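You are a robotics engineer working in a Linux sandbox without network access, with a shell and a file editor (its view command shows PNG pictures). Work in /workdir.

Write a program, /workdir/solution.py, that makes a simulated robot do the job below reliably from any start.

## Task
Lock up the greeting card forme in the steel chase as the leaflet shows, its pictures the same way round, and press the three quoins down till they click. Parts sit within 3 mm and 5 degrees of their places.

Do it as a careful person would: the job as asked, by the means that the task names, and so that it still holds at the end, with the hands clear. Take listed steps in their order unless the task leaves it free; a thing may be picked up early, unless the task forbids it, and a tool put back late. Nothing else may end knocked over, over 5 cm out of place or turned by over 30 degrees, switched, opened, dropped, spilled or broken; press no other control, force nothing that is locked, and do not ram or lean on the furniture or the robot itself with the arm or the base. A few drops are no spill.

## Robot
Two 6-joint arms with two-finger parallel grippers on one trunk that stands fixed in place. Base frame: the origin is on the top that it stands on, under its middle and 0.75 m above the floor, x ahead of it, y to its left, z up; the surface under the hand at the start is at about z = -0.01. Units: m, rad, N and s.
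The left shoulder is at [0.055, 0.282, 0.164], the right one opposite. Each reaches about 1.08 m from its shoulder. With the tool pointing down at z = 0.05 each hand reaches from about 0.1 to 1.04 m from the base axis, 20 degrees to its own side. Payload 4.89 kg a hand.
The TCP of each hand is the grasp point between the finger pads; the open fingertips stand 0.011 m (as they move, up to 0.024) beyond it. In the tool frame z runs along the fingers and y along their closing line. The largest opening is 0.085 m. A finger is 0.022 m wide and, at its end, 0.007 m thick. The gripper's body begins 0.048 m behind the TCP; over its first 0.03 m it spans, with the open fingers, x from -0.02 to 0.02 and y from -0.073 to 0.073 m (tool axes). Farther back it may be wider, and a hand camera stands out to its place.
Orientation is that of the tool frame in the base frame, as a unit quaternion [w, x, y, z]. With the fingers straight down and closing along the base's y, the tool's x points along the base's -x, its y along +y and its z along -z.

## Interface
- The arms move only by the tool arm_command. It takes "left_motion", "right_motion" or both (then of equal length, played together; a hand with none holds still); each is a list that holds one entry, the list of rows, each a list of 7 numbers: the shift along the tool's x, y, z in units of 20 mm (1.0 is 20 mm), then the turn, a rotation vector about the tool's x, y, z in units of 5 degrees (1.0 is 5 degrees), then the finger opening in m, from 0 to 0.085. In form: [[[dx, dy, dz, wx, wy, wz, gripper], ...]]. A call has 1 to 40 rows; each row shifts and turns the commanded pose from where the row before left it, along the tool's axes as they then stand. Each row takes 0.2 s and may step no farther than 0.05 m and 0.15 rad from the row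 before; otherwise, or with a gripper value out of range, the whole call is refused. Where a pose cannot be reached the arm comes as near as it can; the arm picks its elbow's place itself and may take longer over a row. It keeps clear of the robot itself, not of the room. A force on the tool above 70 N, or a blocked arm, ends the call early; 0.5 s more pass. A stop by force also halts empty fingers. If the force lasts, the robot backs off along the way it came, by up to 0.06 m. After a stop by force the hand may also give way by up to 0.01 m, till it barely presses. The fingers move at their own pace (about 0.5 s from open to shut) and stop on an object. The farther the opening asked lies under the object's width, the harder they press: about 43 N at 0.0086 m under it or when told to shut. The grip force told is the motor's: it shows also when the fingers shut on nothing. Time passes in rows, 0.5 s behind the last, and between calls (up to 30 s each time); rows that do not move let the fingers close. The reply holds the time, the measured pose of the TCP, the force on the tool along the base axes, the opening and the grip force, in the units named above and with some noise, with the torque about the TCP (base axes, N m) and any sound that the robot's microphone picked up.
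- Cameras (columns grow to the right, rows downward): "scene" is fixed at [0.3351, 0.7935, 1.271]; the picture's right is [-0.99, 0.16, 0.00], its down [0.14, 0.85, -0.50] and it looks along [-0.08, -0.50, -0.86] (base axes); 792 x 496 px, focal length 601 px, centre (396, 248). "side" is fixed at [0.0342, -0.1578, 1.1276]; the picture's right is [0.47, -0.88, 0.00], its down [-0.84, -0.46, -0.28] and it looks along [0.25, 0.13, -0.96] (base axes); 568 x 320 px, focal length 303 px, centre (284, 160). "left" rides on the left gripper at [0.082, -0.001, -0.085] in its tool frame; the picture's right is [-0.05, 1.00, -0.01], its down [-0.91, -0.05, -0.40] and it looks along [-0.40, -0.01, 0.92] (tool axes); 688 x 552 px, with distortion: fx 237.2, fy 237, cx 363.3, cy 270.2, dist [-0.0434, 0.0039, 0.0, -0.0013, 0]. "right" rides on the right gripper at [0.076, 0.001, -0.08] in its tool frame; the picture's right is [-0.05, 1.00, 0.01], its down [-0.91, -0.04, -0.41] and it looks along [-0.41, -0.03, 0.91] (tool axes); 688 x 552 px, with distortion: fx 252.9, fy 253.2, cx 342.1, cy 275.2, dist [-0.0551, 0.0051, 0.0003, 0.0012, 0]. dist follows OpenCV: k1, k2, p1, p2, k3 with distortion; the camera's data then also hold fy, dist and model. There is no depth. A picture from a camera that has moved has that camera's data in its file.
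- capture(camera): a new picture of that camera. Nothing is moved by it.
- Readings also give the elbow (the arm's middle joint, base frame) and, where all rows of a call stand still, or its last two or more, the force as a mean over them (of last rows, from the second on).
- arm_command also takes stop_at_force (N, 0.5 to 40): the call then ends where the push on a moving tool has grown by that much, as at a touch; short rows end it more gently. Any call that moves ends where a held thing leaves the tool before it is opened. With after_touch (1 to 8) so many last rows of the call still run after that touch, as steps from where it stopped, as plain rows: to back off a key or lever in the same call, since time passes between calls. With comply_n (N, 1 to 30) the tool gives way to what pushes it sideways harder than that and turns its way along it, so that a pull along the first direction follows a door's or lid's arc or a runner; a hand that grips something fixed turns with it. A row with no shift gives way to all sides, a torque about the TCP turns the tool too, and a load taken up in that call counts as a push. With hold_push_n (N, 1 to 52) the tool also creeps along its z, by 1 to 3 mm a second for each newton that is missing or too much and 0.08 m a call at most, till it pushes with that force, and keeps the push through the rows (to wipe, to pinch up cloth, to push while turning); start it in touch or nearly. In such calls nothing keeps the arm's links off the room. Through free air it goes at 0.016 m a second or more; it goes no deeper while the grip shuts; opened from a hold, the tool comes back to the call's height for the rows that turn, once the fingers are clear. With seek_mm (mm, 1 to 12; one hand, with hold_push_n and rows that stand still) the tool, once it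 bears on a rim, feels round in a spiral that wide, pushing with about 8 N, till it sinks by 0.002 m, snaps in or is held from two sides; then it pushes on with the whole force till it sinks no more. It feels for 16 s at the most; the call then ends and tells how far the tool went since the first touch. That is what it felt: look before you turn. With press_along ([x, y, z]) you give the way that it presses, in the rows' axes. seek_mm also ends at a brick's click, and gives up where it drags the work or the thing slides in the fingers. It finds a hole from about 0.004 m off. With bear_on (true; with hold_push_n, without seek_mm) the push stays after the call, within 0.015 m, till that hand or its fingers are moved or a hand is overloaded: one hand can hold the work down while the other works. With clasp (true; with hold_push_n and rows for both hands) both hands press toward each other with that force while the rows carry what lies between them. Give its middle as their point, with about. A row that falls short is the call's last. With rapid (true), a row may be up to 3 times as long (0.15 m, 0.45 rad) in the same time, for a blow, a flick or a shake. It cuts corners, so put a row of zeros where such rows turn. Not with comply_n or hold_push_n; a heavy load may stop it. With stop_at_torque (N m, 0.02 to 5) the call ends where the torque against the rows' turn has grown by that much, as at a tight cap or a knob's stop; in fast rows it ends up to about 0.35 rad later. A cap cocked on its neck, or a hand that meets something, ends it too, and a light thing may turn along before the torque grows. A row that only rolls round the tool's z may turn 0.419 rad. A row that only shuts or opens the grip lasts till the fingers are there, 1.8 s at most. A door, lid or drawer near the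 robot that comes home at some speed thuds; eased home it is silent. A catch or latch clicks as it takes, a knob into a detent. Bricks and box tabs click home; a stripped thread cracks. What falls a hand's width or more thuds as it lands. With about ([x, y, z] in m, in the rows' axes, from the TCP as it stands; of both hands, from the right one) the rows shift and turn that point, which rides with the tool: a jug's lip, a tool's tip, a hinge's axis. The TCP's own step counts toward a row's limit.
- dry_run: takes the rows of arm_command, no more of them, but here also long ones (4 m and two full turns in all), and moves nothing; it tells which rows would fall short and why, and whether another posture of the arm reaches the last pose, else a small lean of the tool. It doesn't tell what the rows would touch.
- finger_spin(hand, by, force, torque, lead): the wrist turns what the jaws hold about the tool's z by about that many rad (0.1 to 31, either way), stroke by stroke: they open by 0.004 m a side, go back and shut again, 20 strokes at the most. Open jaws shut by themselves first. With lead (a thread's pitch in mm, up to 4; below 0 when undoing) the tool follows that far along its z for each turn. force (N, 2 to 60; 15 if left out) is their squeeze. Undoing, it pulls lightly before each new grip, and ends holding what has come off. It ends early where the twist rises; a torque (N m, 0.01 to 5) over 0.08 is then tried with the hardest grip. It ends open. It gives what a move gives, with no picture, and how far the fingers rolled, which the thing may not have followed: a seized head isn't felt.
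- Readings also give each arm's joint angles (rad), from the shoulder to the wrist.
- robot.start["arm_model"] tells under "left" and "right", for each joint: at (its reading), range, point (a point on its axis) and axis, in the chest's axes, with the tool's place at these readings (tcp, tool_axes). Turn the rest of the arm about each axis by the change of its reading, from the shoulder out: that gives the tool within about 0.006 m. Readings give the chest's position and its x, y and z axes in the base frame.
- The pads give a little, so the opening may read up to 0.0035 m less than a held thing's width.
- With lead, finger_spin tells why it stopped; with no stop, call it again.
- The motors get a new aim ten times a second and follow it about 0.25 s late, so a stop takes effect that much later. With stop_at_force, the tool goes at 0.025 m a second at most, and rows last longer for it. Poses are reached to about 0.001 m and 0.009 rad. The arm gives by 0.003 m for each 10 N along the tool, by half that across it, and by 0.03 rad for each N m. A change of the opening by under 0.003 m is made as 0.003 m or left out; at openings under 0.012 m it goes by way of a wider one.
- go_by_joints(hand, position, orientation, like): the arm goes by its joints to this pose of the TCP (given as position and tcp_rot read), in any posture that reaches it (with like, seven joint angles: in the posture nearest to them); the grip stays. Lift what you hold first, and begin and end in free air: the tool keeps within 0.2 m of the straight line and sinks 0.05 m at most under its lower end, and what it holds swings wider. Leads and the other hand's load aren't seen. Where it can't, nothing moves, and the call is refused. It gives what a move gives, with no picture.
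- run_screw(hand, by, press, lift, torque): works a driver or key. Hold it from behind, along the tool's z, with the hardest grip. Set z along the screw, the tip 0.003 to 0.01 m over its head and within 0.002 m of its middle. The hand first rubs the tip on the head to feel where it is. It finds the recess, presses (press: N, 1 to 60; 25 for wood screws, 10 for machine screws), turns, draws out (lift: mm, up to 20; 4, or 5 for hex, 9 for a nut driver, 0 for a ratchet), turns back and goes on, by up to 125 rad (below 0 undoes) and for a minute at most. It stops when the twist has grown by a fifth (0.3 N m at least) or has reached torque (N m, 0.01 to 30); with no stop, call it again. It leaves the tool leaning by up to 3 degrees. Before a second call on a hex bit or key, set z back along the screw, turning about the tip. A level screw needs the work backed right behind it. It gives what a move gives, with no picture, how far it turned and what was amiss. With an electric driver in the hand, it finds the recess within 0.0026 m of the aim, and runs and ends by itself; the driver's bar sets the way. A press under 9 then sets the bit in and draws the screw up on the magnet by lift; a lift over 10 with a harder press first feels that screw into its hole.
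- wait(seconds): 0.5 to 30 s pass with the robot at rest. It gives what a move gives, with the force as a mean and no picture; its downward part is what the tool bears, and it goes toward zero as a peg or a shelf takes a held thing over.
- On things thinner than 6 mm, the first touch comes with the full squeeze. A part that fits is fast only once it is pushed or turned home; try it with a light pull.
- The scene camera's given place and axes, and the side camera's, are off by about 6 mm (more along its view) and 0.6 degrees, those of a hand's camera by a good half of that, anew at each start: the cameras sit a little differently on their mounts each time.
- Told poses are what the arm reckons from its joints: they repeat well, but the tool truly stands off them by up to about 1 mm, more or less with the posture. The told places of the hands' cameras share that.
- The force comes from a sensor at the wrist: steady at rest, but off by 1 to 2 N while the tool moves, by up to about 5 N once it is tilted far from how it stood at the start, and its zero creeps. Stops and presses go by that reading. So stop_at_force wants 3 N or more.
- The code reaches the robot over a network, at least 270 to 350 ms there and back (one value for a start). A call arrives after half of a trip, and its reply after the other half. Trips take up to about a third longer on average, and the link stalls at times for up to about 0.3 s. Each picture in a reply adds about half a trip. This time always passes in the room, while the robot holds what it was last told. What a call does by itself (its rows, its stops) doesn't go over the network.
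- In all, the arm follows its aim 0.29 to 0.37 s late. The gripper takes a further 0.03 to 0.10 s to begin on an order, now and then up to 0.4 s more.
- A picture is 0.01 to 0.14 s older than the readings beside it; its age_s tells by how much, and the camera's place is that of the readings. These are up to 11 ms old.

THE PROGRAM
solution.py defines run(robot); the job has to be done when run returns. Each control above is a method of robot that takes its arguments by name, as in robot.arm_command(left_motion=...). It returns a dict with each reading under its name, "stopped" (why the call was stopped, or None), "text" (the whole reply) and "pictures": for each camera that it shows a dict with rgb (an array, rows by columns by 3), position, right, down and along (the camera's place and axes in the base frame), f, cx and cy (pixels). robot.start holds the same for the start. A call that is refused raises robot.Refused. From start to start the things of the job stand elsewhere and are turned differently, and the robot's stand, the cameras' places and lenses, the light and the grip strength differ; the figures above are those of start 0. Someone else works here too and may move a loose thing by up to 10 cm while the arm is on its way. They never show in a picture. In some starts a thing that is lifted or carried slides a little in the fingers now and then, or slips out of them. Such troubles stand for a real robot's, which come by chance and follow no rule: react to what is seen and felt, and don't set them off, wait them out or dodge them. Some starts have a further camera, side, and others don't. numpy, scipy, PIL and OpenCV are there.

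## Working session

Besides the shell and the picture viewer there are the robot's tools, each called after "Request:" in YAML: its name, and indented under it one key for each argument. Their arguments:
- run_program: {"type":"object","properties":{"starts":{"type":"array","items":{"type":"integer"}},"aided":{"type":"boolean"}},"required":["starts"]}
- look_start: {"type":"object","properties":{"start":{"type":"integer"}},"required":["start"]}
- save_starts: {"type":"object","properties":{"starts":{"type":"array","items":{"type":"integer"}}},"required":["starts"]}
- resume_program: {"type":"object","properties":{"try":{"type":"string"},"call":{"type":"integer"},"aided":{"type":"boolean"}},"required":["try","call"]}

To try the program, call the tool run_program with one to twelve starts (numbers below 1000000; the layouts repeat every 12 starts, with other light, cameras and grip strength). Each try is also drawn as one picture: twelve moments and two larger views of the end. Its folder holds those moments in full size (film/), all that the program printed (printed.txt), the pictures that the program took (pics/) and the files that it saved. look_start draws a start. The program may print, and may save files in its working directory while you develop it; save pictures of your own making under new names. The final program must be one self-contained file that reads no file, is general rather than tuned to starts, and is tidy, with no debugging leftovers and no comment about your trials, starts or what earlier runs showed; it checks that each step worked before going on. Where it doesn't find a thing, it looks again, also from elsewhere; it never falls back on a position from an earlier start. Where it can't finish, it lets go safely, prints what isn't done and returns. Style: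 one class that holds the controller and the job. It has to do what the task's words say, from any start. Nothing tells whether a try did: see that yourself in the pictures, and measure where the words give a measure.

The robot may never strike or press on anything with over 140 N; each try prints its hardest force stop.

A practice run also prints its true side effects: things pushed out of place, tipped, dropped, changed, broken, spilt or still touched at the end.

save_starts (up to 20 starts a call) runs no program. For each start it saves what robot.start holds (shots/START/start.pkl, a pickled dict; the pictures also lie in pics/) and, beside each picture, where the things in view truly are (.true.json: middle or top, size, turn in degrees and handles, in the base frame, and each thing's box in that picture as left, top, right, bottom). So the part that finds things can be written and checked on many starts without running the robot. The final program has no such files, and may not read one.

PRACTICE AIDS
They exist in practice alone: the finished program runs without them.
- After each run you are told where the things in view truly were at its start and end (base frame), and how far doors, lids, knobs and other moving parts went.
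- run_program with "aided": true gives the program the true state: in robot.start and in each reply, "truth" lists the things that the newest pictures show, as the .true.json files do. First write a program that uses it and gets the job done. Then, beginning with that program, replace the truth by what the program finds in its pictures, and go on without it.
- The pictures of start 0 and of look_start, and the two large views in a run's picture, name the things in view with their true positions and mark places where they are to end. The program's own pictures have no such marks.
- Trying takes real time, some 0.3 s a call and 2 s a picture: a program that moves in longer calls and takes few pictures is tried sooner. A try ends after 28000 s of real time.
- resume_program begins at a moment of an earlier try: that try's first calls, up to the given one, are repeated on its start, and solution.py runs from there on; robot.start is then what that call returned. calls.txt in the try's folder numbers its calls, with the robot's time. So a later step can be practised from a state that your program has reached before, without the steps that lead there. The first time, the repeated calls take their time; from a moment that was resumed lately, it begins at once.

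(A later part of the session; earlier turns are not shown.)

```bash
cd /workdir && cat dev/p0_head.py dev/p7_job.py
```

```text
"""Locks up the greeting card forme in the steel chase and presses the quoins home.

Lengths are in metres and angles in radians unless a name says otherwise.
"""
import itertools
from types import SimpleNamespace as Record

import cv2
import numpy as np
from scipy import ndimage
from scipy.optimize import approx_fprime, least_squares
from scipy.spatial.transform import Rotation

MM = 0.001
HANDS = ("left", "right")
OTHER = {"left": "right", "right": "left"}
SIDE = {"left": 1.0, "right": -1.0}
OPEN = 0.085
UP = np.array([0.0, 0.0, 1.0])


# ---------------------------------------------------------------- geometry

def turn(axis, angle):
    """Rotation matrices about base axis 0, 1 or 2, for one angle or many."""
    angle = np.asarray(angle, float)
    i, j = (axis + 1) % 3, (axis + 2) % 3
    out = np.zeros(angle.shape + (3, 3))
    out[..., axis, axis] = 1
    out[..., i, i] = out[..., j, j] = np.cos(angle)
    out[..., j, i] = np.sin(angle)
    out[..., i, j] = -np.sin(angle)
    return out


def from_rotvec(vector):
    return Rotation.from_rotvec(vector).as_matrix()


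def to_rotvec(matrix):
    return Rotation.from_matrix(matrix).as_rotvec()


def wrap(angle, period=2 * np.pi):
    return (angle + period / 2) % period - period / 2


def norm(vectors):
    return np.linalg.norm(vectors, axis=-1)


def tool_axes(heading, lean=0.0):
    """Tool pointing down, its camera facing along heading; lean swings the tips that way."""
    return turn(2, heading) @ turn(1, -np.asarray(lean)) @ np.diag([-1.0, 1.0, -1.0])


def tip_length(opening):
    """How far the fingertips stand beyond the TCP at this opening."""
    return np.sqrt(0.0575 ** 2 - (min(opening, OPEN) / 2 - 0.0057) ** 2) - 0.033


# ---------------------------------------------------------------- the job

CAMERA = np.array([0.08, 0.0, -0.083])
TABLE_ROOM = (-0.16, -0.36, 0), (0.2, 0.36, 0)
STEEP = (0, -0.25, 0.25, -0.5, 0.5, -0.75, 0.75, -1.0)
SHALLOW = (6.5, 10.5, 13, 16.5, 20)
ASKEW = list(itertools.product((0, -0.4, 0.4), (0, -0.25, 0.25)))
PARKS = [np.array([swing, 0.5, 0.68, 0, 0, 0]) for swing in (2.0, 2.8, 1.2, 0.4)]


class Compositor:
    """Drives the robot and locks up the forme. One hand works while the other is parked."""

    def __init__(self, robot):
        self.robot = robot
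        self.readings = dict(robot.start)
        self.aims = {hand: self.pose(hand) for hand in HANDS}
        self.openings = dict.fromkeys(HANDS, OPEN)
        self.hand = HANDS[0]
        self.rng = np.random.default_rng(0)
        self.chases = {}
        self.fixtures = [make_box([0.86, 0, 0], np.eye(3), [1.0, 0.9, 0.58])]
        self.loose, self.placed, self.phantoms = [], [], []
        self.barred = []
        self.held = None
        self.lost_at = np.array([0.3, 0.0, 0.0])
        self.jaw_errors = [0.0]
        self.clicks = 0
        self.searches_left = 3

    # ------------------------------------------------------------ what is known

    @property
    def chase(self):
        """The chase as the working hand measures it."""
        return self.chases[self.hand]

    @property
    def level(self):
        """Height of the table."""
        return self.chase.centre[2] - BED_THICKNESS if self.hand in self.chases else 0.0

    def pose(self, hand=None):
        w, x, y, z = self.readings[(hand or self.hand) + "_tcp_rot"]
        return (np.array(self.readings[(hand or self.hand) + "_position"], float),
                Rotation.from_quat([x, y, z, w]).as_matrix())

    def stance(self, hand):
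        return stance_of(hand, *self.pose(hand))

    def reading(self, name):
        return np.array(self.readings[f"{self.hand}_{name}"], float)

    def things(self, but=None):
        """All that is known to stand on the table."""
        frame = chase_boxes(self.chase) if self.hand in self.chases else []
        return [box for box in self.loose + self.placed + self.fixtures + frame if box is not but]

    def neighbours(self, part):
        return [box for box in self.things(part) if box_distance(box, part.centre) < 0.2]

    def slack(self, hand, stances, opening=OPEN, park=None, among=None):
        """Room to spare in each stance.

        The arm keeps above all that lies on the table, unless it is to reach down among some boxes.
        """
        arm = arm_balls(hand, stances, opening)
        other = arm_balls(OTHER[hand], (self.stance(OTHER[hand]) if park is None else park)[None], OPEN)
        balls = all_balls(arm)
        robot = np.minimum(own_gap(arm), gap(balls, all_balls(other))) - 0.025
        if among is None:
            balls, floor = balls[:, 10:], self.level + 0.036
            among = self.fixtures + [part for part in self.loose if part.centre[2] > self.level + 0.016]
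            if self.held:
                load = carried(self.held.balls, arm.position, arm.axes)
                robot = np.minimum.reduce([robot, gap(load, arm.root), gap(load, all_balls(other)), gap(load, MAST)])
                balls = np.concatenate([balls, load], 1)
        else:
            balls, floor = balls[:, 10:-4], self.level + 0.006
        height = np.minimum(lowest(balls) - floor, lowest(arm.wrist) - self.level - 0.055)
        room = np.where(arm.allowed, np.minimum(robot, height), -1)
        close = room > -0.03
        room[close] = np.minimum(room[close], least_distance(among, balls[close]) - 0.007)
        return room

    # ------------------------------------------------------------ moving

    def follow(self, poses, rest=0, **options):
        """Moves the working hand through these poses; returns why it was stopped, or None."""
        position, axes = self.aims[self.hand]
        opening = float(self.openings[self.hand])
        rows = []
        for next_position, next_axes in poses:
            shift, spin = next_position - position, to_rotvec(axes.T @ next_axes)
            count = max(1, int(np.ceil(max(norm(shift) / 0.049, norm(spin) / 0.147))))
            for row in range(count):
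                local = shift @ axes @ from_rotvec(spin * row / count)
                rows.append([*(local / count / 0.02).tolist(), *(np.degrees(spin) / count / 5).tolist(), opening])
            position, axes = next_position, next_axes
        rows += [[0.0] * 6 + [opening]] * rest
        self.aims[self.hand] = position, axes
        for first in range(0, len(rows), 40):
            reply = self.robot.arm_command(**{self.hand + "_motion": [rows[first:first + 40]]}, **options)
            self.readings = dict(reply)
            self.clicks += any(sound in str(reply.get("heard")) for sound in ("snap", "click"))
            if reply["stopped"]:
                reached, turned = self.pose()
                self.aims[self.hand] = reached, axes if norm(to_rotvec(axes.T @ turned)) < 0.02 else turned
                return reply["stopped"]
        return None

    def settle(self, position, axes, tolerance=MM):
        """Takes out what is left between the measured pose and this one, in free air."""
        for _ in range(3):
            reached, turned = self.pose()
            if norm(reached - position) < tolerance and norm(to_rotvec(axes.T @ turned)) < 0.012:
                break
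            self.aims[self.hand] = reached, turned
            if self.follow([(position, axes)], rest=1):
                return False
        return norm(self.pose()[0] - position) < max(0.004, tolerance)

    def travel(self, goal, tolerance=0.003):
        """Takes the working hand to a stance along a free route; tells whether it got there.

        A stance that proves out of reach is barred from the next plans.
        """
        hand = self.hand
        opening = self.held.grip.width if self.held else max(self.openings[hand], self.reading("opening"))
        for _ in range(3):
            start = self.stance(hand)
            margin = min(0.0, self.slack(hand, np.array([start, goal]), opening).min() - 0.002)
            route = find_route(start, goal, lambda stances: self.slack(hand, stances, opening) > margin, self.rng)
            if route is None:
                continue
            poses = []
            for a, b in zip(route, route[1:]):
                positions, axes = pose_of(hand, np.linspace(a, b, 21))
                rows = max(norm(np.diff(positions, axis=0)).max() / (0.03 if self.held else 0.047),
                           norm(to_rotvec(np.swapaxes(axes[1:], 1, 2) @ axes[:-1])).max() / 0.14)
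                poses += zip(*pose_of(hand, np.linspace(a, b, int(20 * rows) + 2)[1:]))
                poses.append(poses[-1])
            self.aims[hand] = self.pose()
            if self.follow(poses[:-1]):
                return False
            if norm(self.pose()[0] - poses[-1][0]) < 0.02 and self.settle(*poses[-1], tolerance):
                return True
        self.barred.append((hand, goal))
        return False

    def shift(self, vector):
        position, axes = self.aims[self.hand]
        return self.follow([(position + vector, axes)])

    def feel(self, direction, free, farthest, force=5):
        """Goes along a direction till the hand touches, slowly once the free way is behind it."""
        position, axes = self.aims[self.hand]
        free = max(0.0, free)
        ways = np.r_[np.linspace(0, free, int(free / 0.004) + 2)[1:],
                     np.linspace(free, farthest, int(np.ceil((farthest - free) / MM)) + 1)[1:]]
        return self.follow([(position + way * direction, axes) for way in ways], stop_at_force=force)

    def set_fingers(self, opening):
        self.openings[self.hand] = min(OPEN, opening)
        self.follow([], rest=2)

    def take_over(self, hand, park=PARKS[0]):
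        """Parks the other hand and makes this one the working hand."""
        before = self.chases.get(self.hand)
        self.hand = OTHER[hand]
        if norm(self.stance(self.hand) - park) > 0.05:
            self.travel(park, 0.02)
        self.hand = hand
        for part in self.placed:
            between_hands = turn(2, self.chase.yaw - before.yaw)
            part.centre = self.chase.centre + between_hands @ (part.centre - before.centre)
            part.axes = between_hands @ part.axes

    # ------------------------------------------------------------ looking

    def snap(self):
        """A view from the working hand's camera."""
        hand = self.hand
        view = make_view(self.robot.capture(camera=hand)["pictures"][hand])
        own, other = (arm_balls(side, self.stance(side)[None], OPEN) for side in (hand, OTHER[hand]))
        mask_robot(view, *self.pose(), self.reading("opening"),
                   np.vstack([MAST, FLANGES, own.root[0], all_balls(other)[0]]))
        if hand in self.chases:
            mount_camera(view, self.chase.mount)
        image, seen = plan_picture(view, plan_grid(np.array([0.25, 0, self.level]), (0.24, 0.56), 0.008))
        view.white = np.median(image[seen] if seen.sum() > 100 else view.image[view.clear > 0], 0) + np.float32(0.002)
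        return view

    def look_at(self, point, distance, heading=None, lean=0.0):
        """A view of a point from about this distance, heading and lean, or None if there is no way."""
        options = np.array(list(itertools.product(np.radians(np.arange(-180, 180, 15)),
                                                  (0, -0.25, 0.25, -0.5, 0.5, -0.7, 0.7), (0, 0.04, 0.09))))
        axes = tool_axes((heading or 0.0) + options[:, 0], lean + options[:, 1])
        stances = stance_of(self.hand, point - axes[..., 2] * (distance + options[:, 2:]) - axes @ CAMERA, axes)
        cost = abs(options) @ [0 if heading is None else 1, 2, 6]
        cost += 0.3 * norm((stances - self.stance(self.hand)) * STANCE_WEIGHT)
        free = np.flatnonzero(self.slack(self.hand, stances) > 0.004)
        self.openings[self.hand] = OPEN
        for index in free[np.argsort(cost[free])][:3]:
            if self.travel(stances[index], 0.02):
                return self.snap()
        return None

    def note(self, view):
        """Brings the list of loose parts up to date with a view."""
        fixed = self.fixtures + self.placed + self.phantoms + chase_boxes(self.chase)
        confirmed = []
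        for part in self.loose:
            sight = view.position - part.centre
            if part.fallen or norm(sight[:2]) > 1.4 * sight[2]:
                continue
            seen = fit_near(view, part, fixed + [other for other in self.loose if other is not part])
            if seen.sight > 0.6 and seen.score > 0.6:
                confirmed.append(seen)
                if norm(sight) / seen.sight ** 2 < max(0.3, part.range):
                    vars(part).update(vars(seen), range=norm(sight), view=view)
            if seen.sight > 0.8:
                part.trust = min(max(0.6, part.trust), part.trust + seen.score - 0.6)
        sure = [part for part in confirmed if part.score > 0.8]
        for part in spot_parts(view, KINDS, self.chase.scale, self.level, fixed, sure):
            rivals = [other for other in self.loose
                      if min(box_distance(other, part.centre), box_distance(part, other.centre)) < 0.003]
            if part.score > 0.7 and part.sight > 0.75 and all(
                    part.score > other.score + 0.03 and not other.fallen for other in rivals):
                self.forget(*rivals)
                self.loose.append(loose_part(part, part.score - 0.6, view))
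        self.forget(*[part for part in self.loose if part.trust < 0])

    def is_loose(self, part):
        return any(part is other for other in self.loose)

    def forget(self, *parts):
        self.loose = [part for part in self.loose if not any(part is other for other in parts)]

    def calibrate(self):
        """Measures the chase and the working hand's camera against each other; returns the views."""
        side = SIDE[self.hand]
        for x, y in ((0.28, 0.12), (0.28, -0.1), (0.4, 0.2), (0.2, 0.25)):
            overview = self.look_at(np.array([x, y * side, 0]), 0.42, 0.0)
            rough = overview and spot_chase([overview])
            if not rough or rough.score < 0.12:
                continue
            views = [self.look_at(rough.centre + turn(2, rough.yaw) @ [x, y * side, 0], distance,
                                  rough.yaw + heading * side, lean)
                     for x, y, distance, heading, lean in (
                         (0.0, -0.04, 0.22, 1.2, 0), (-0.04, 0.08, 0.19, 0, 0), (-0.04, -0.08, 0.19, 0, 0),
                         (0.0, 0.08, 0.2, -1.57, 0.35), (0.06, 0.06, 0.2, -1.57, -0.2), (0.04, 0.0, 0.19, -3.0, 0))]
            views = [overview] + [view for view in views if view]
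            chase = fit_chase(views, rough, 0.02)
            self.openings[self.hand] = 0.016
            above = stance_of(self.hand, chase.centre + 0.065 * UP, tool_axes(chase.yaw - 1.57 * side))
            if len(views) < 4 or chase.score < 0.8 or not self.travel(above):
                continue
            drop = self.pose()[0][2] - tip_length(0.016) - chase.centre[2]
            touched = self.feel(-UP, drop - 0.004, drop + 0.004, 4)
            chase.centre[2] = self.pose()[0][2] - tip_length(0.016)
            self.shift(LIFT)
            if touched:
                self.chases[self.hand] = fit_chase(views, chase, 1e-6)
                return views
        raise RuntimeError("the chase was not found")

    def survey(self):
        """Finds the chase, the leaflet and the loose parts with both hands' cameras."""
        for self.hand in HANDS:
            self.shift(UP * max(0.0, 0.36 - self.pose()[0][2]))
        views, room = [], []
        for hand in HANDS:
            side = SIDE[hand]
            self.take_over(hand)
            fresh = self.calibrate()
            leaflet = find_leaflet(fresh[:1], self.chase)
            if leaflet and not room:
                axes = turn(2, self.chase.yaw)
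                self.fixtures = room = [leaflet, make_box(self.chase.centre + 0.98 * axes[:, 0], axes, [1, 4, 4])]
            fresh += [self.look_at(np.array([x, y * side, 0]), distance, heading * side) for x, y, distance, heading in
                      ((0.16, -0.18, 0.33, -2.5), (0.52, 0.38, 0.4, 0.4), (0.28, 0.42, 0.36, 1.3))]
            for view in filter(None, fresh):
                self.note(view)
                views.append(view)
        if not room:
            raise RuntimeError("the leaflet was not found")
        self.fixtures = room + find_cartons(views, self.level, room[:1] + self.loose)

    def is_missing(self, kind):
        return sum(part.kind is kind for part in self.loose + self.placed) < sum(row[0] is kind for row in FORME)

    def locate(self, views, kind, point, half, guess=None, decoys=()):
        """The likeliest pose of a part round a point, in whatever way it lies."""
        known = [box for box in [*self.things(guess), *decoys] if box_distance(box, point) < 0.3 and box.size.max() < 0.3]
        grid = plan_grid(np.r_[point[:2], self.level], (half, half), MM)
        return recognise(views, kind, kind.size * self.chase.scale, grid, known + ground_boxes(self.chase)[1:],
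                         guess, self.rng)

    def examine(self, part):
        """Looks at a loose part from all sides to see how it lies; tells whether it is there."""
        box, kind = standing(part), part.kind
        views = [self.look_at(part.centre, 0.15 + box.size[2], yaw_of(box) + quarter * np.pi / 2, lean)
                 for quarter, lean in enumerate((0, -0.55, -0.55, -0.55, -0.55))]
        views = [view for view in views if view]
        seen = len(views) > 1 and self.locate(views, kind, part.centre, 0.05 + part.size.max(), part)
        if not seen or seen.evidence < 0.27 or seen.colour < 0.4 or seen.face < (0.42 if kind.ways == 1 else 0.2):
            self.forget(part)
            return False
        if kind.face is None:
            same = min(seen.axes @ like_turns(part.size), key=lambda axes: abs(axes - part.axes).sum())
            part.gauged &= abs(same - part.axes).max() < 0.4
            seen.axes = same if part.gauged else rolled_away(seen, self.lost_at)
        vars(part).update(vars(seen), fallen=True, examined=True)
        return True

    def search(self, kind):
        """Looks round where a part was lost, and then all over the table, till none of its kind is missing."""
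        spots = sorted(itertools.product((0.08, 0.28, 0.48), (-0.55, -0.33, -0.11, 0.11, 0.33, 0.55)),
                       key=lambda spot: norm(spot - self.lost_at[:2]))
        for number, spot in enumerate([self.lost_at[:2]] * 2 + spots):
            if not self.is_missing(kind):
                return
            if number:
                self.take_over(HANDS[int(spot[1] < 0)])
            point, heading = np.r_[spot, self.level], self.rng.uniform(-np.pi, np.pi)
            views = [self.look_at(point, 0.25, heading + 2.1 * third, lean) for third, lean in enumerate((0, -0.35, -0.35))]
            views = [view for view in views if view]
            before, decoys = list(self.loose), []
            for view in views:
                self.note(view)
            for part in [part for part in self.loose if not any(part is other for other in before)]:
                part.trust = 1.0
                self.examine(part)
            while len(views) > 1 and self.is_missing(kind) and len(decoys) < 3:
                part = self.locate(views, kind, point, 0.16, decoys=decoys + self.phantoms)
                if part.evidence < 0.24 or part.colour < 0.35:
                    break
                self.loose.append(loose_part(part, trust=1.0))
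                self.examine(self.loose[-1])
                decoys.append(part)

    # ------------------------------------------------------------ planning

    def place_of(self, index):
        """The box where a part of the forme belongs."""
        kind, from_left, from_top = FORME[index]
        axes = turn(2, self.chase.yaw)
        local = np.r_[BED / 2 - np.array([from_top, from_left]) * MM, kind.size[2] / 2]
        return make_box(self.chase.centre + axes @ local * self.chase.scale, axes,
                        kind.size * self.chase.scale, kind=kind)

    def reachable(self, hand, positions, axes, opening, park, boxes):
        """Which tool poses the hand can sink into from above."""
        below, above = stance_of(hand, positions, axes), stance_of(hand, positions + LIFT, axes)
        free = self.slack(hand, below, opening, park, boxes) > 0
        free[free] = self.slack(hand, above[free], opening, park, boxes) > 0
        for side, stance in self.barred:
            free &= (side != hand) | (norm((above - stance) * STANCE_WEIGHT) > 0.04)
        return free

    def picks(self, part, grips, boxes):
        """Plans to take a part by one of these grips, the surest first."""
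        if not grips:
            return
        positions, axes = map(np.array, zip(*(tool_at(part, grip) for grip in grips)))
        spans = np.round([abs(grip.axes[:, 1]) @ np.minimum(part.size, max(0.04, grip.width)) for grip in grips], 4)
        near = [box for box in boxes if box_distance(box, part.centre) < 0.15] + ground_boxes(self.chase)
        cost, openings = np.full(len(grips), np.inf), spans.copy()
        for span, spare in itertools.product(set(spans), (0.007, 0.012, 0.02)):
            index = np.flatnonzero(spans == span)
            fingers = carried(finger_points(min(OPEN, span + spare)), positions[index], axes[index])
            index = index[least_distance(near, fingers) > 1.5 * MM]
            cost[index] = [grips[i].cost + 0.01 / spare for i in index]
            openings[index] = min(OPEN, span + spare)
        for park in PARKS:
            plans = []
            for hand, opening in itertools.product(HANDS, set(openings[cost < np.inf])):
                index = np.flatnonzero((openings == opening) & (cost < np.inf))
                plans += [Record(cost=cost[i] + 0.5 * (hand != self.hand), hand=hand, park=park, grip=grips[i],
                                 opening=opening, position=positions[i], axes=axes[i])
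                          for i in index[self.reachable(hand, positions[index], axes[index], opening, park, boxes)]]
            yield from sorted(plans, key=lambda plan: plan.cost)

    def plan_landing(self, plan, place, boxes):
        """Where to set a part down in the chase so that the fingers have room and it can be pushed home."""
        steps = [0.0] if place.kind.name in QUOINS else np.arange(5, 40, 2) * MM
        backs = np.array([(x, y, 0) for x in steps for y in steps])
        near = [box for box in boxes if box_distance(box, place.centre) < 0.15]
        rim = on_box(place, waist_shares(place.size) - 0.4 * UP)
        if len(backs) > 1:
            rim = np.vstack([rim, place.centre + 2 * MM * UP - (place.axes * (place.size / 2 + 0.012)).T[:2]])
            backs = backs[least_distance(near, rim - (backs @ place.axes.T)[:, None]) > 1.5 * MM]
        for way in range(place.kind.ways * (len(backs) > 0)):
            landing = make_box(place.centre, turn(2, 2 * np.pi * way / place.kind.ways) @ place.axes, place.size,
                               kind=place.kind)
            position, axes = tool_at(landing, plan.grip)
            if not self.reachable(plan.hand, position[None], axes[None], plan.grip.width + 0.005, plan.park, boxes)[0]:
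                continue
            fingers = carried(finger_points(plan.grip.width + 0.004), position - backs @ place.axes.T, axes)
            room = least_distance(near, fingers[:, :len(fingers[0]) * 7 // 9])
            best = np.argmin(backs.sum(1) + 12 * np.maximum(0, 3 * MM - room))
            if room[best] > MM:
                landing.centre = place.centre - place.axes @ backs[best]
                return landing
        return None

    def plan_rest(self, plan, part, place, boxes):
        """A roomy spot on the table to set a part down on, from where it can be taken further."""
        flat, count = swung(part, plan.grip), 1500
        box = standing(flat)
        spots = self.chase.centre + self.rng.uniform(*TABLE_ROOM, (count, 3)) @ turn(2, self.chase.yaw).T
        spots[:, 2] = self.level + box.size[2] / 2
        yaws = self.rng.uniform(-np.pi, np.pi, count)
        rim = carried(on_box(box, waist_shares(box.size)) - box.centre, spots, turn(2, yaws))
        room = least_distance(boxes + ground_boxes(self.chase)[1:], rim - UP * box.size[2] / 2)
        cost = (0.5 * norm(spots - part.centre) + abs(spots[:, 0] - 0.33) + 0.02 * abs(yaws)
                - 8 * np.minimum(room, 0.05))
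        order = np.array([i for i in np.argsort(cost) if room[i] > 0.028], int)
        axes = turn(2, yaws[order]) @ flat.axes
        free = self.reachable(plan.hand, spots[order] + axes @ plan.grip.position, axes @ plan.grip.axes,
                              plan.opening, plan.park, boxes)
        for spot, turned in zip(spots[order][free][:8], axes[free]):
            landing = make_box(spot, turned, part.size, kind=part.kind)
            if self.plan_step(landing, place, boxes):
                return landing
        return None

    def plan_step(self, part, place, boxes):
        """A move that takes an upright part into the chase, or turns a fallen one; or None."""
        upright = not turns_left(part)
        grips = carrying_grips(part) if upright else turning_grips(part)
        if upright and part.kind.name in QUOINS:
            grips = [grip for grip in grips if grip.width == part.size.max()]
        for plan in self.picks(part, grips, boxes):
            plan.into_chase = upright
            plan.landing = self.plan_landing(plan, place, boxes) if upright else self.plan_rest(plan, part, place, boxes)
            if plan.landing:
                return plan
        return None

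    def plan_move(self, part, place):
        """The next step for a loose part or, where there is none, a move to a better spot; or None."""
        boxes = self.things(part)
        plan = standing(part).axes[2, 2] > 0.997 and self.plan_step(part, place, boxes)
        if plan:
            return plan
        for choice in ((), (STEEP, SHALLOW), (STEEP, SHALLOW, ASKEW)):
            for plan in itertools.islice(self.picks(part, carrying_grips(part, *choice), boxes), 6):
                plan.into_chase, plan.landing = False, self.plan_rest(plan, part, place, boxes)
                if plan.landing:
                    return plan
        return None

    def plan_drag(self, part):
        """A short free way along which a part comes to lie where it can be gripped; or else any way."""
        box = standing(part)
        rim = on_box(box, waist_shares(box.size) - 0.3 * UP)
        room = min(0.0, least_distance(self.neighbours(part), rim)) - 0.5 * MM
        ways = turn(2, yaw_of(box) + self.rng.permutation(8) * np.pi / 4)[..., 0]
        for length, way in itertools.product((0.005, 0.009, 0.013, 0.02, 0.035, 0.06), ways):
            moved = make_box(part.centre + length * way, part.axes, part.size, kind=part.kind)
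            swept = rim + np.linspace(0, length, 8)[:, None, None] * way
            if least_distance(self.neighbours(part), swept).min() > room and next(
                    self.picks(moved, carrying_grips(moved), self.things(part)), None):
                return (length + MM) * way
        return 0.015 * ways[0]
```

```bash
cd /workdir && cat dev/p8_work.py
```

```text
    # ------------------------------------------------------------ handling

    def hold(self, part, grip):
        """Notes that the working hand holds a part by this grip."""
        radius = part.size.min() / 2
        spans = [np.linspace(radius - half, half - radius, int(half / radius + 0.9)) for half in part.size / 2]
        centres = (np.array(list(itertools.product(*spans))) - grip.position) @ grip.axes
        self.held = Record(part=part, grip=grip, balls=np.c_[centres, np.full(len(centres), radius)])

    def holding(self):
        if self.held and self.reading("opening") < self.held.grip.width - 6 * MM:
            self.held, self.lost_at = None, self.pose()[0]
        return self.held is not None

    def let_go(self, part, spare):
        """Opens the fingers a little and draws them up clear of the part."""
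        self.set_fingers(self.reading("opening") + spare)
        self.held = None
        self.shift(rise_over(part))

    def look_closely(self, part, plan):
        """Measures a loose part from nearby; tells whether it is still there."""
        if part.fallen:
            return part.examined or self.examine(part)
        above = stance_of(self.hand, plan.position + 0.065 * UP, plan.axes)
        self.openings[self.hand] = OPEN
        for attempt in range(3):
            if attempt == 0 and self.slack(self.hand, above[None])[0] > 0 and self.travel(above):
                view = self.snap()
            else:
                view = self.look_at(part.centre, 0.17, self.rng.uniform(-np.pi, np.pi) if attempt else None)
            if view:
                self.note(view)
                if not self.is_loose(part):
                    return False
                if part.view is view:
                    return part.score > 0.86 or self.examine(part)
        return self.examine(part)

    def pick(self, part, plan):
        """Grips a loose part and lifts it; tells whether it is held."""
        rise = rise_over(part)
        self.openings[self.hand] = plan.opening
        for other in self.loose:
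            other.examined = False
        above = stance_of(self.hand, plan.position + rise, plan.axes)
        if not self.travel(above, MM):
            return False
        if self.feel(-UP, rise[2] - MM, rise[2], 7) or norm(self.pose()[0] - plan.position) > 4 * MM:
            if part.fallen:
                self.barred.append((self.hand, above))
            part.fallen = True
            self.shift(rise)
            return False
        self.set_fingers(plan.grip.width - 0.009)
        excess = self.reading("opening") - plan.grip.width - np.median(self.jaw_errors)
        if_rolled = standing(part).size[2] - plan.grip.width
        rolled = abs(if_rolled) > MM and abs(excess - if_rolled) < min(abs(excess), MM)
        if rolled or not -4.5 * MM < excess < 1.5 * MM:
            if rolled:
                part.axes = part.axes @ from_rotvec(np.pi / 2 * np.round(np.cross(plan.grip.axes[:, 1], part.axes[2])))
                part.axes = rolled_away(part, self.lost_at)
            part.fallen |= bool(excess > -6 * MM)
            part.misses += excess <= -6 * MM
            part.gauged = rolled
            self.let_go(part, max(4 * MM, plan.opening - self.reading("opening")))
            return False
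        self.jaw_errors.append(self.reading("opening") - plan.grip.width)
        self.forget(part)
        self.hold(part, plan.grip)
        self.follow([(plan.position + LIFT * share, plan.axes) for share in np.linspace(0, 1, 8)[1:] ** 1.5])
        return self.holding()

    def lower(self, landing):
        """Brings the held part down on a landing; returns by how much it stays above, or None."""
        position, axes = tool_at(landing, self.held.grip)
        arrived = self.travel(stance_of(self.hand, position + LIFT, axes), MM)
        if not self.holding() or not arrived:
            return None
        self.feel(-UP, LIFT[2] - (0.022 if landing.kind.name in QUOINS else 0.004), LIFT[2] + 0.006, 6)
        return self.pose()[0][2] - position[2] if self.holding() else None

    def find_slot(self, landing):
        """Tries the held quoin a little to either side till it sinks into its slot; tells whether it did."""
        position, axes = tool_at(landing, self.held.grip)
        across = landing.axes[:, np.argmin(landing.size[:2])]
        for step in (0, 1, -1, 2, -2, 3, -3, 4, -4, 5, -5):
            if step:
                reached = self.pose()[0] + 0.004 * UP
                aside = position + 0.7 * MM * step * across + UP * (reached - position)
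                self.follow([(reached, axes), (reached, axes), (aside, axes)], rest=1)
                self.feel(-UP, 0, aside[2] - position[2] + 0.002, 6)
            if 4 * MM < self.pose()[0][2] - position[2] < 13 * MM:
                self.feel(-UP, 0, self.pose()[0][2] - position[2] + 0.004, 12)
            if not self.holding() or self.pose()[0][2] - position[2] < 10 * MM:
                return self.holding()
        return False

    def set_down(self, part, plan):
        """Sets the held part down as planned, or else back; returns it as it then lies, or None if it fell."""
        short = self.lower(plan.landing)
        if short is not None and plan.into_chase and part.kind.name in QUOINS:
            down = self.find_slot(plan.landing)
        else:
            down = short is not None and short < 8 * MM
        if self.held and not down:
            self.shift(LIFT)
            plan.into_chase, plan.landing = False, part
            if self.lower(part) is None and self.held:
                raise RuntimeError(f"there is no way to set the {part.kind.name} down")
        if not self.held:
            return None
        self.let_go(plan.landing, 4 * MM if plan.into_chase else plan.opening - plan.grip.width)
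        vars(part).update(centre=plan.landing.centre, axes=plan.landing.axes, range=np.inf)
        part.fallen = part.gauged = turns_left(part) > 0
        return part

    def push(self, part, place, axis):
        """Pushes a part toward the top (axis 0) or left wall (axis 1) with one fingertip till it bears."""
        ahead, across = place.axes[:, axis], place.axes[:, 1 - axis]
        skew = abs(wrap(yaw_of(part) - yaw_of(place), np.pi / 2))
        way = max(0.0, (place.centre - part.centre) @ ahead)
        lead = 2.5 * MM + 0.012 * skew
        boxes = self.neighbours(part)
        options = []
        for side, aside, height in itertools.product((-1, 1), np.arange(-8, 9, 2) * MM, np.array([7, 10, 12, 14]) * MM):
            axes = from_rotvec(0.28 * np.cross(ahead, UP)) @ tool_axes(np.arctan2(ahead[1], ahead[0]) + side * np.pi / 2)
            tip = part.centre - ahead * (place.size[axis] / 2 + lead) + across * aside + UP * (height - part.size[2] / 2)
            position = tip - axes @ [0, -np.sign(axes[:, 1] @ ahead) * OPEN / 2, tip_length(OPEN)]
            room = least_distance(boxes, carried(finger_points(OPEN), np.linspace(position, position + way * ahead, 4), axes))
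            options.append((abs(aside) + height + 10 * max(0, 2 * MM - room.min()), position, axes))
        for hand in (self.hand, OTHER[self.hand]):
            last = self.stance(hand)[5]
            park = None if hand == self.hand else PARKS[0]
            for _, position, axes in sorted(options, key=lambda o: o[0] + 0.3 * MM * abs(stance_of(hand, *o[1:])[5] - last))[:6]:
                if not self.reachable(hand, position[None], axes[None], OPEN, park, self.things(part))[0]:
                    continue
                if hand != self.hand:
                    self.take_over(hand)
                self.openings[hand] = OPEN
                if not self.travel(stance_of(hand, position + 0.03 * UP, axes), MM):
                    return False
                bears = not self.feel(-UP, 0.029, 0.03, 4) and self.feel(ahead, lead + way - 0.002, lead + way + 0.007, 8)
                moved = (self.pose()[0] - position) @ ahead - lead
                part.centre = part.centre + ahead * max(0.0, moved)
                back = self.aims[hand][0] - 2.5 * MM * ahead * (moved > -MM)
                self.follow([(back, axes), (back, axes), (back + LIFT, axes)])
                return bool(bears)
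        return False

    def touch_top(self, part):
        """Sets the shut fingertips on the middle of a part; returns by how much it stands higher than thought.

        Where no hand can reach it, the answer is minus infinity.
        """
        box = standing(part)
        top = on_box(box, UP / 2)
        options = np.array(list(itertools.product((0, -0.3, 0.3, -0.6), np.array([0, 4, 2, 6, 1, 3, 5, 7]) * np.pi / 4)))
        axes = tool_axes(yaw_of(box) + np.pi / 2 * np.argmax(box.size[:2]) + options[:, 1], options[:, 0])
        positions = top + UP * 0.011 * abs(np.sin(options[:, :1])) - axes[..., 2] * tip_length(0)
        for hand in (self.hand, OTHER[self.hand]):
            for index in np.flatnonzero(self.reachable(hand, positions, axes, 0.0, PARKS[0], self.things(part)))[:2]:
                self.take_over(hand)
                self.openings[hand] = 0.0
                if self.travel(stance_of(hand, positions[index] + 0.03 * UP, axes[index]), MM):
                    self.feel(-UP, 0.02, 0.036, 4)
                    return self.pose()[0][2] - positions[index, 2]
        return -np.inf

    def drag(self, part):
        """Slides a part that cannot be gripped into the open, with the fingertips on its top."""
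        way = self.plan_drag(part)
        if self.touch_top(part) > -4 * MM:
            self.shift(-2.5 * MM * UP)
            self.feel(way / norm(way), 0, norm(way) + MM, 20)
            part.centre = part.centre + way
        else:
            part.misses += 1
        self.shift(LIFT)
        part.fallen, part.examined = True, False

    def measure(self, part):
        """Looks down on a part in the chase and fits it anew; tells whether it was seen standing there."""
        for attempt in range(3):
            view = self.look_at(part.centre, 0.16, self.rng.uniform(-np.pi, np.pi) if attempt else None)
            seen = view and fit_near(view, part, self.neighbours(part))
            if seen and seen.score > 0.5:
                vars(part).update(vars(seen))
                return True
        return False

    def seat(self, part, index):
        """Pushes a part that lies in the chase home; tells whether it is then seen at its place."""
        for attempt in range(5):
            if not self.measure(part):
                return False
            short, skew = self.misplacement(part, index)
            if part.kind.name in QUOINS or attempt == 4 or skew > 0.4:
                break
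            if attempt and short.max() < 1.2 * MM and skew < 0.04:
                break
            for axis in np.argsort(-short):
                self.push(part, self.place_of(index), axis)
        return self.sits(part, index)

    def misplacement(self, part, index):
        """How far a part stays from its place toward the top and the left, and how far it is turned."""
        place = self.place_of(index)
        return ((place.centre - part.centre) @ place.axes[:, :2],
                abs(wrap(yaw_of(part) - yaw_of(place), 2 * np.pi / part.kind.ways)))

    def sits(self, part, index, tolerance=2.8 * MM):
        short, skew = self.misplacement(part, index)
        return abs(short).max() < tolerance and skew < 0.08

    def press(self, quoin):
        """Presses a quoin down with the shut fingers till it clicks."""
        for force in (38, 52, 52):
            clicks = self.clicks
            if abs(self.touch_top(quoin)) < 0.012:
                self.follow([], rest=15, hold_push_n=force)
            self.aims[self.hand] = self.pose()
            self.shift(LIFT)
            quoin.clicked |= self.clicks > clicks
            if quoin.clicked:
                return

    # ------------------------------------------------------------ the whole job

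    def choose(self, kind):
        """The surest loose part of a kind. What the fingers have missed twice counts only as a last resort."""
        self.phantoms += [part for part in self.loose if part.misses > 1]
        self.forget(*self.phantoms)
        while self.searches_left:
            self.search(kind)
            parts = [part for part in self.loose if part.kind is kind]
            if parts:
                return max(parts, key=lambda part: part.trust)
            self.phantoms = []
            self.searches_left -= 1
        raise RuntimeError(f"no {kind.name} was found within reach")

    def advance(self):
        """Brings the next part of the forme one move nearer to its place."""
        index = len(self.placed)
        part = self.choose(FORME[index][0])
        plan = self.plan_move(part, self.place_of(index))
        if plan:
            self.take_over(plan.hand, plan.park)
        if not (self.look_closely(part, plan) if plan else part.examined or self.examine(part)):
            self.lost_at = part.centre
            return
        plan = self.plan_move(part, self.place_of(index))
        if not plan:
            self.drag(part)
            return
        self.take_over(plan.hand, plan.park)
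        clicks, into_chase = self.clicks, plan.into_chase
        if not self.pick(part, plan) or not self.set_down(part, plan):
            return
        part.clicked = self.clicks > clicks
        if plan.into_chase and (self.seat(part, index) or part.clicked):
            self.placed.append(part)
            self.barred = []
            return
        part.fallen |= plan.into_chase
        part.trust = 1.0
        self.loose.append(part)
        if into_chase:
            self.tidy()

    def shifted(self, tolerance):
        """Looks over the forme; returns the numbers of the parts that are not seen at their places."""
        across = turn(2, self.chase.yaw)[:, 1]
        views = [self.look_at(self.chase.centre + aside * across, 0.19) for aside in (-0.06, 0.0, 0.06)]
        numbers = []
        for index, part in enumerate(self.placed):
            fits = [fit_near(view, part, self.neighbours(part)) for view in views if view]
            if not any(fit.score > 0.5 and self.sits(fit, index, tolerance) for fit in fits):
                numbers += [] if self.measure(part) and self.sits(part, index, tolerance) else [index]
        return numbers

    def tidy(self):
        """Pushes home again what has shifted in the forme; a last part that stays amiss is taken anew."""
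        amiss = [index for index in self.shifted(2.2 * MM) if not self.seat(self.placed[index], index)]
        while len(self.placed) - 1 in amiss and not self.placed[-1].clicked:
            self.loose.append(self.placed.pop())
            vars(self.loose[-1]).update(fallen=True, trust=2.0)

    def withdraw(self):
        """Sets down whatever is still held and parks both hands."""
        if self.held:
            self.feel(-UP, self.pose()[0][2] - self.level - 0.05, self.pose()[0][2] - self.level, 6)
            self.let_go(self.held.part, 8 * MM)
        self.openings = dict.fromkeys(HANDS, OPEN)
        for self.hand in (self.hand, OTHER[self.hand]):
            self.travel(PARKS[0], 0.02)

    def lock_up(self):
        """Does the job; returns what is left undone."""
        self.survey()
        for count in (len(FORME) - 3, len(FORME)):
            for _ in range(8 * (count - len(self.placed))):
                if len(self.placed) < count:
                    self.advance()
            if len(self.placed) < count:
                raise RuntimeError(f"the {FORME[len(self.placed)][0].name} could not be placed")
            if count < len(FORME):
                self.tidy()
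        for quoin in self.placed[-3:]:
            self.press(quoin)
        return ([f"a {quoin.kind.name} has not clicked" for quoin in self.placed[-3:] if not quoin.clicked]
                + [f"a {FORME[index][0].name} is not seen at its place" for index in self.shifted(3 * MM)])

    def work(self):
        try:
            faults = self.lock_up()
        except (RuntimeError, self.robot.Refused) as error:
            faults = [str(error), f"{len(FORME) - len(self.placed)} parts are not placed and the forme is not locked"]
        self.withdraw()
        print("Not done: " + "; ".join(faults) if faults else "The forme is locked up and all three quoins have clicked.")


def run(robot):
    Compositor(robot).work()
```

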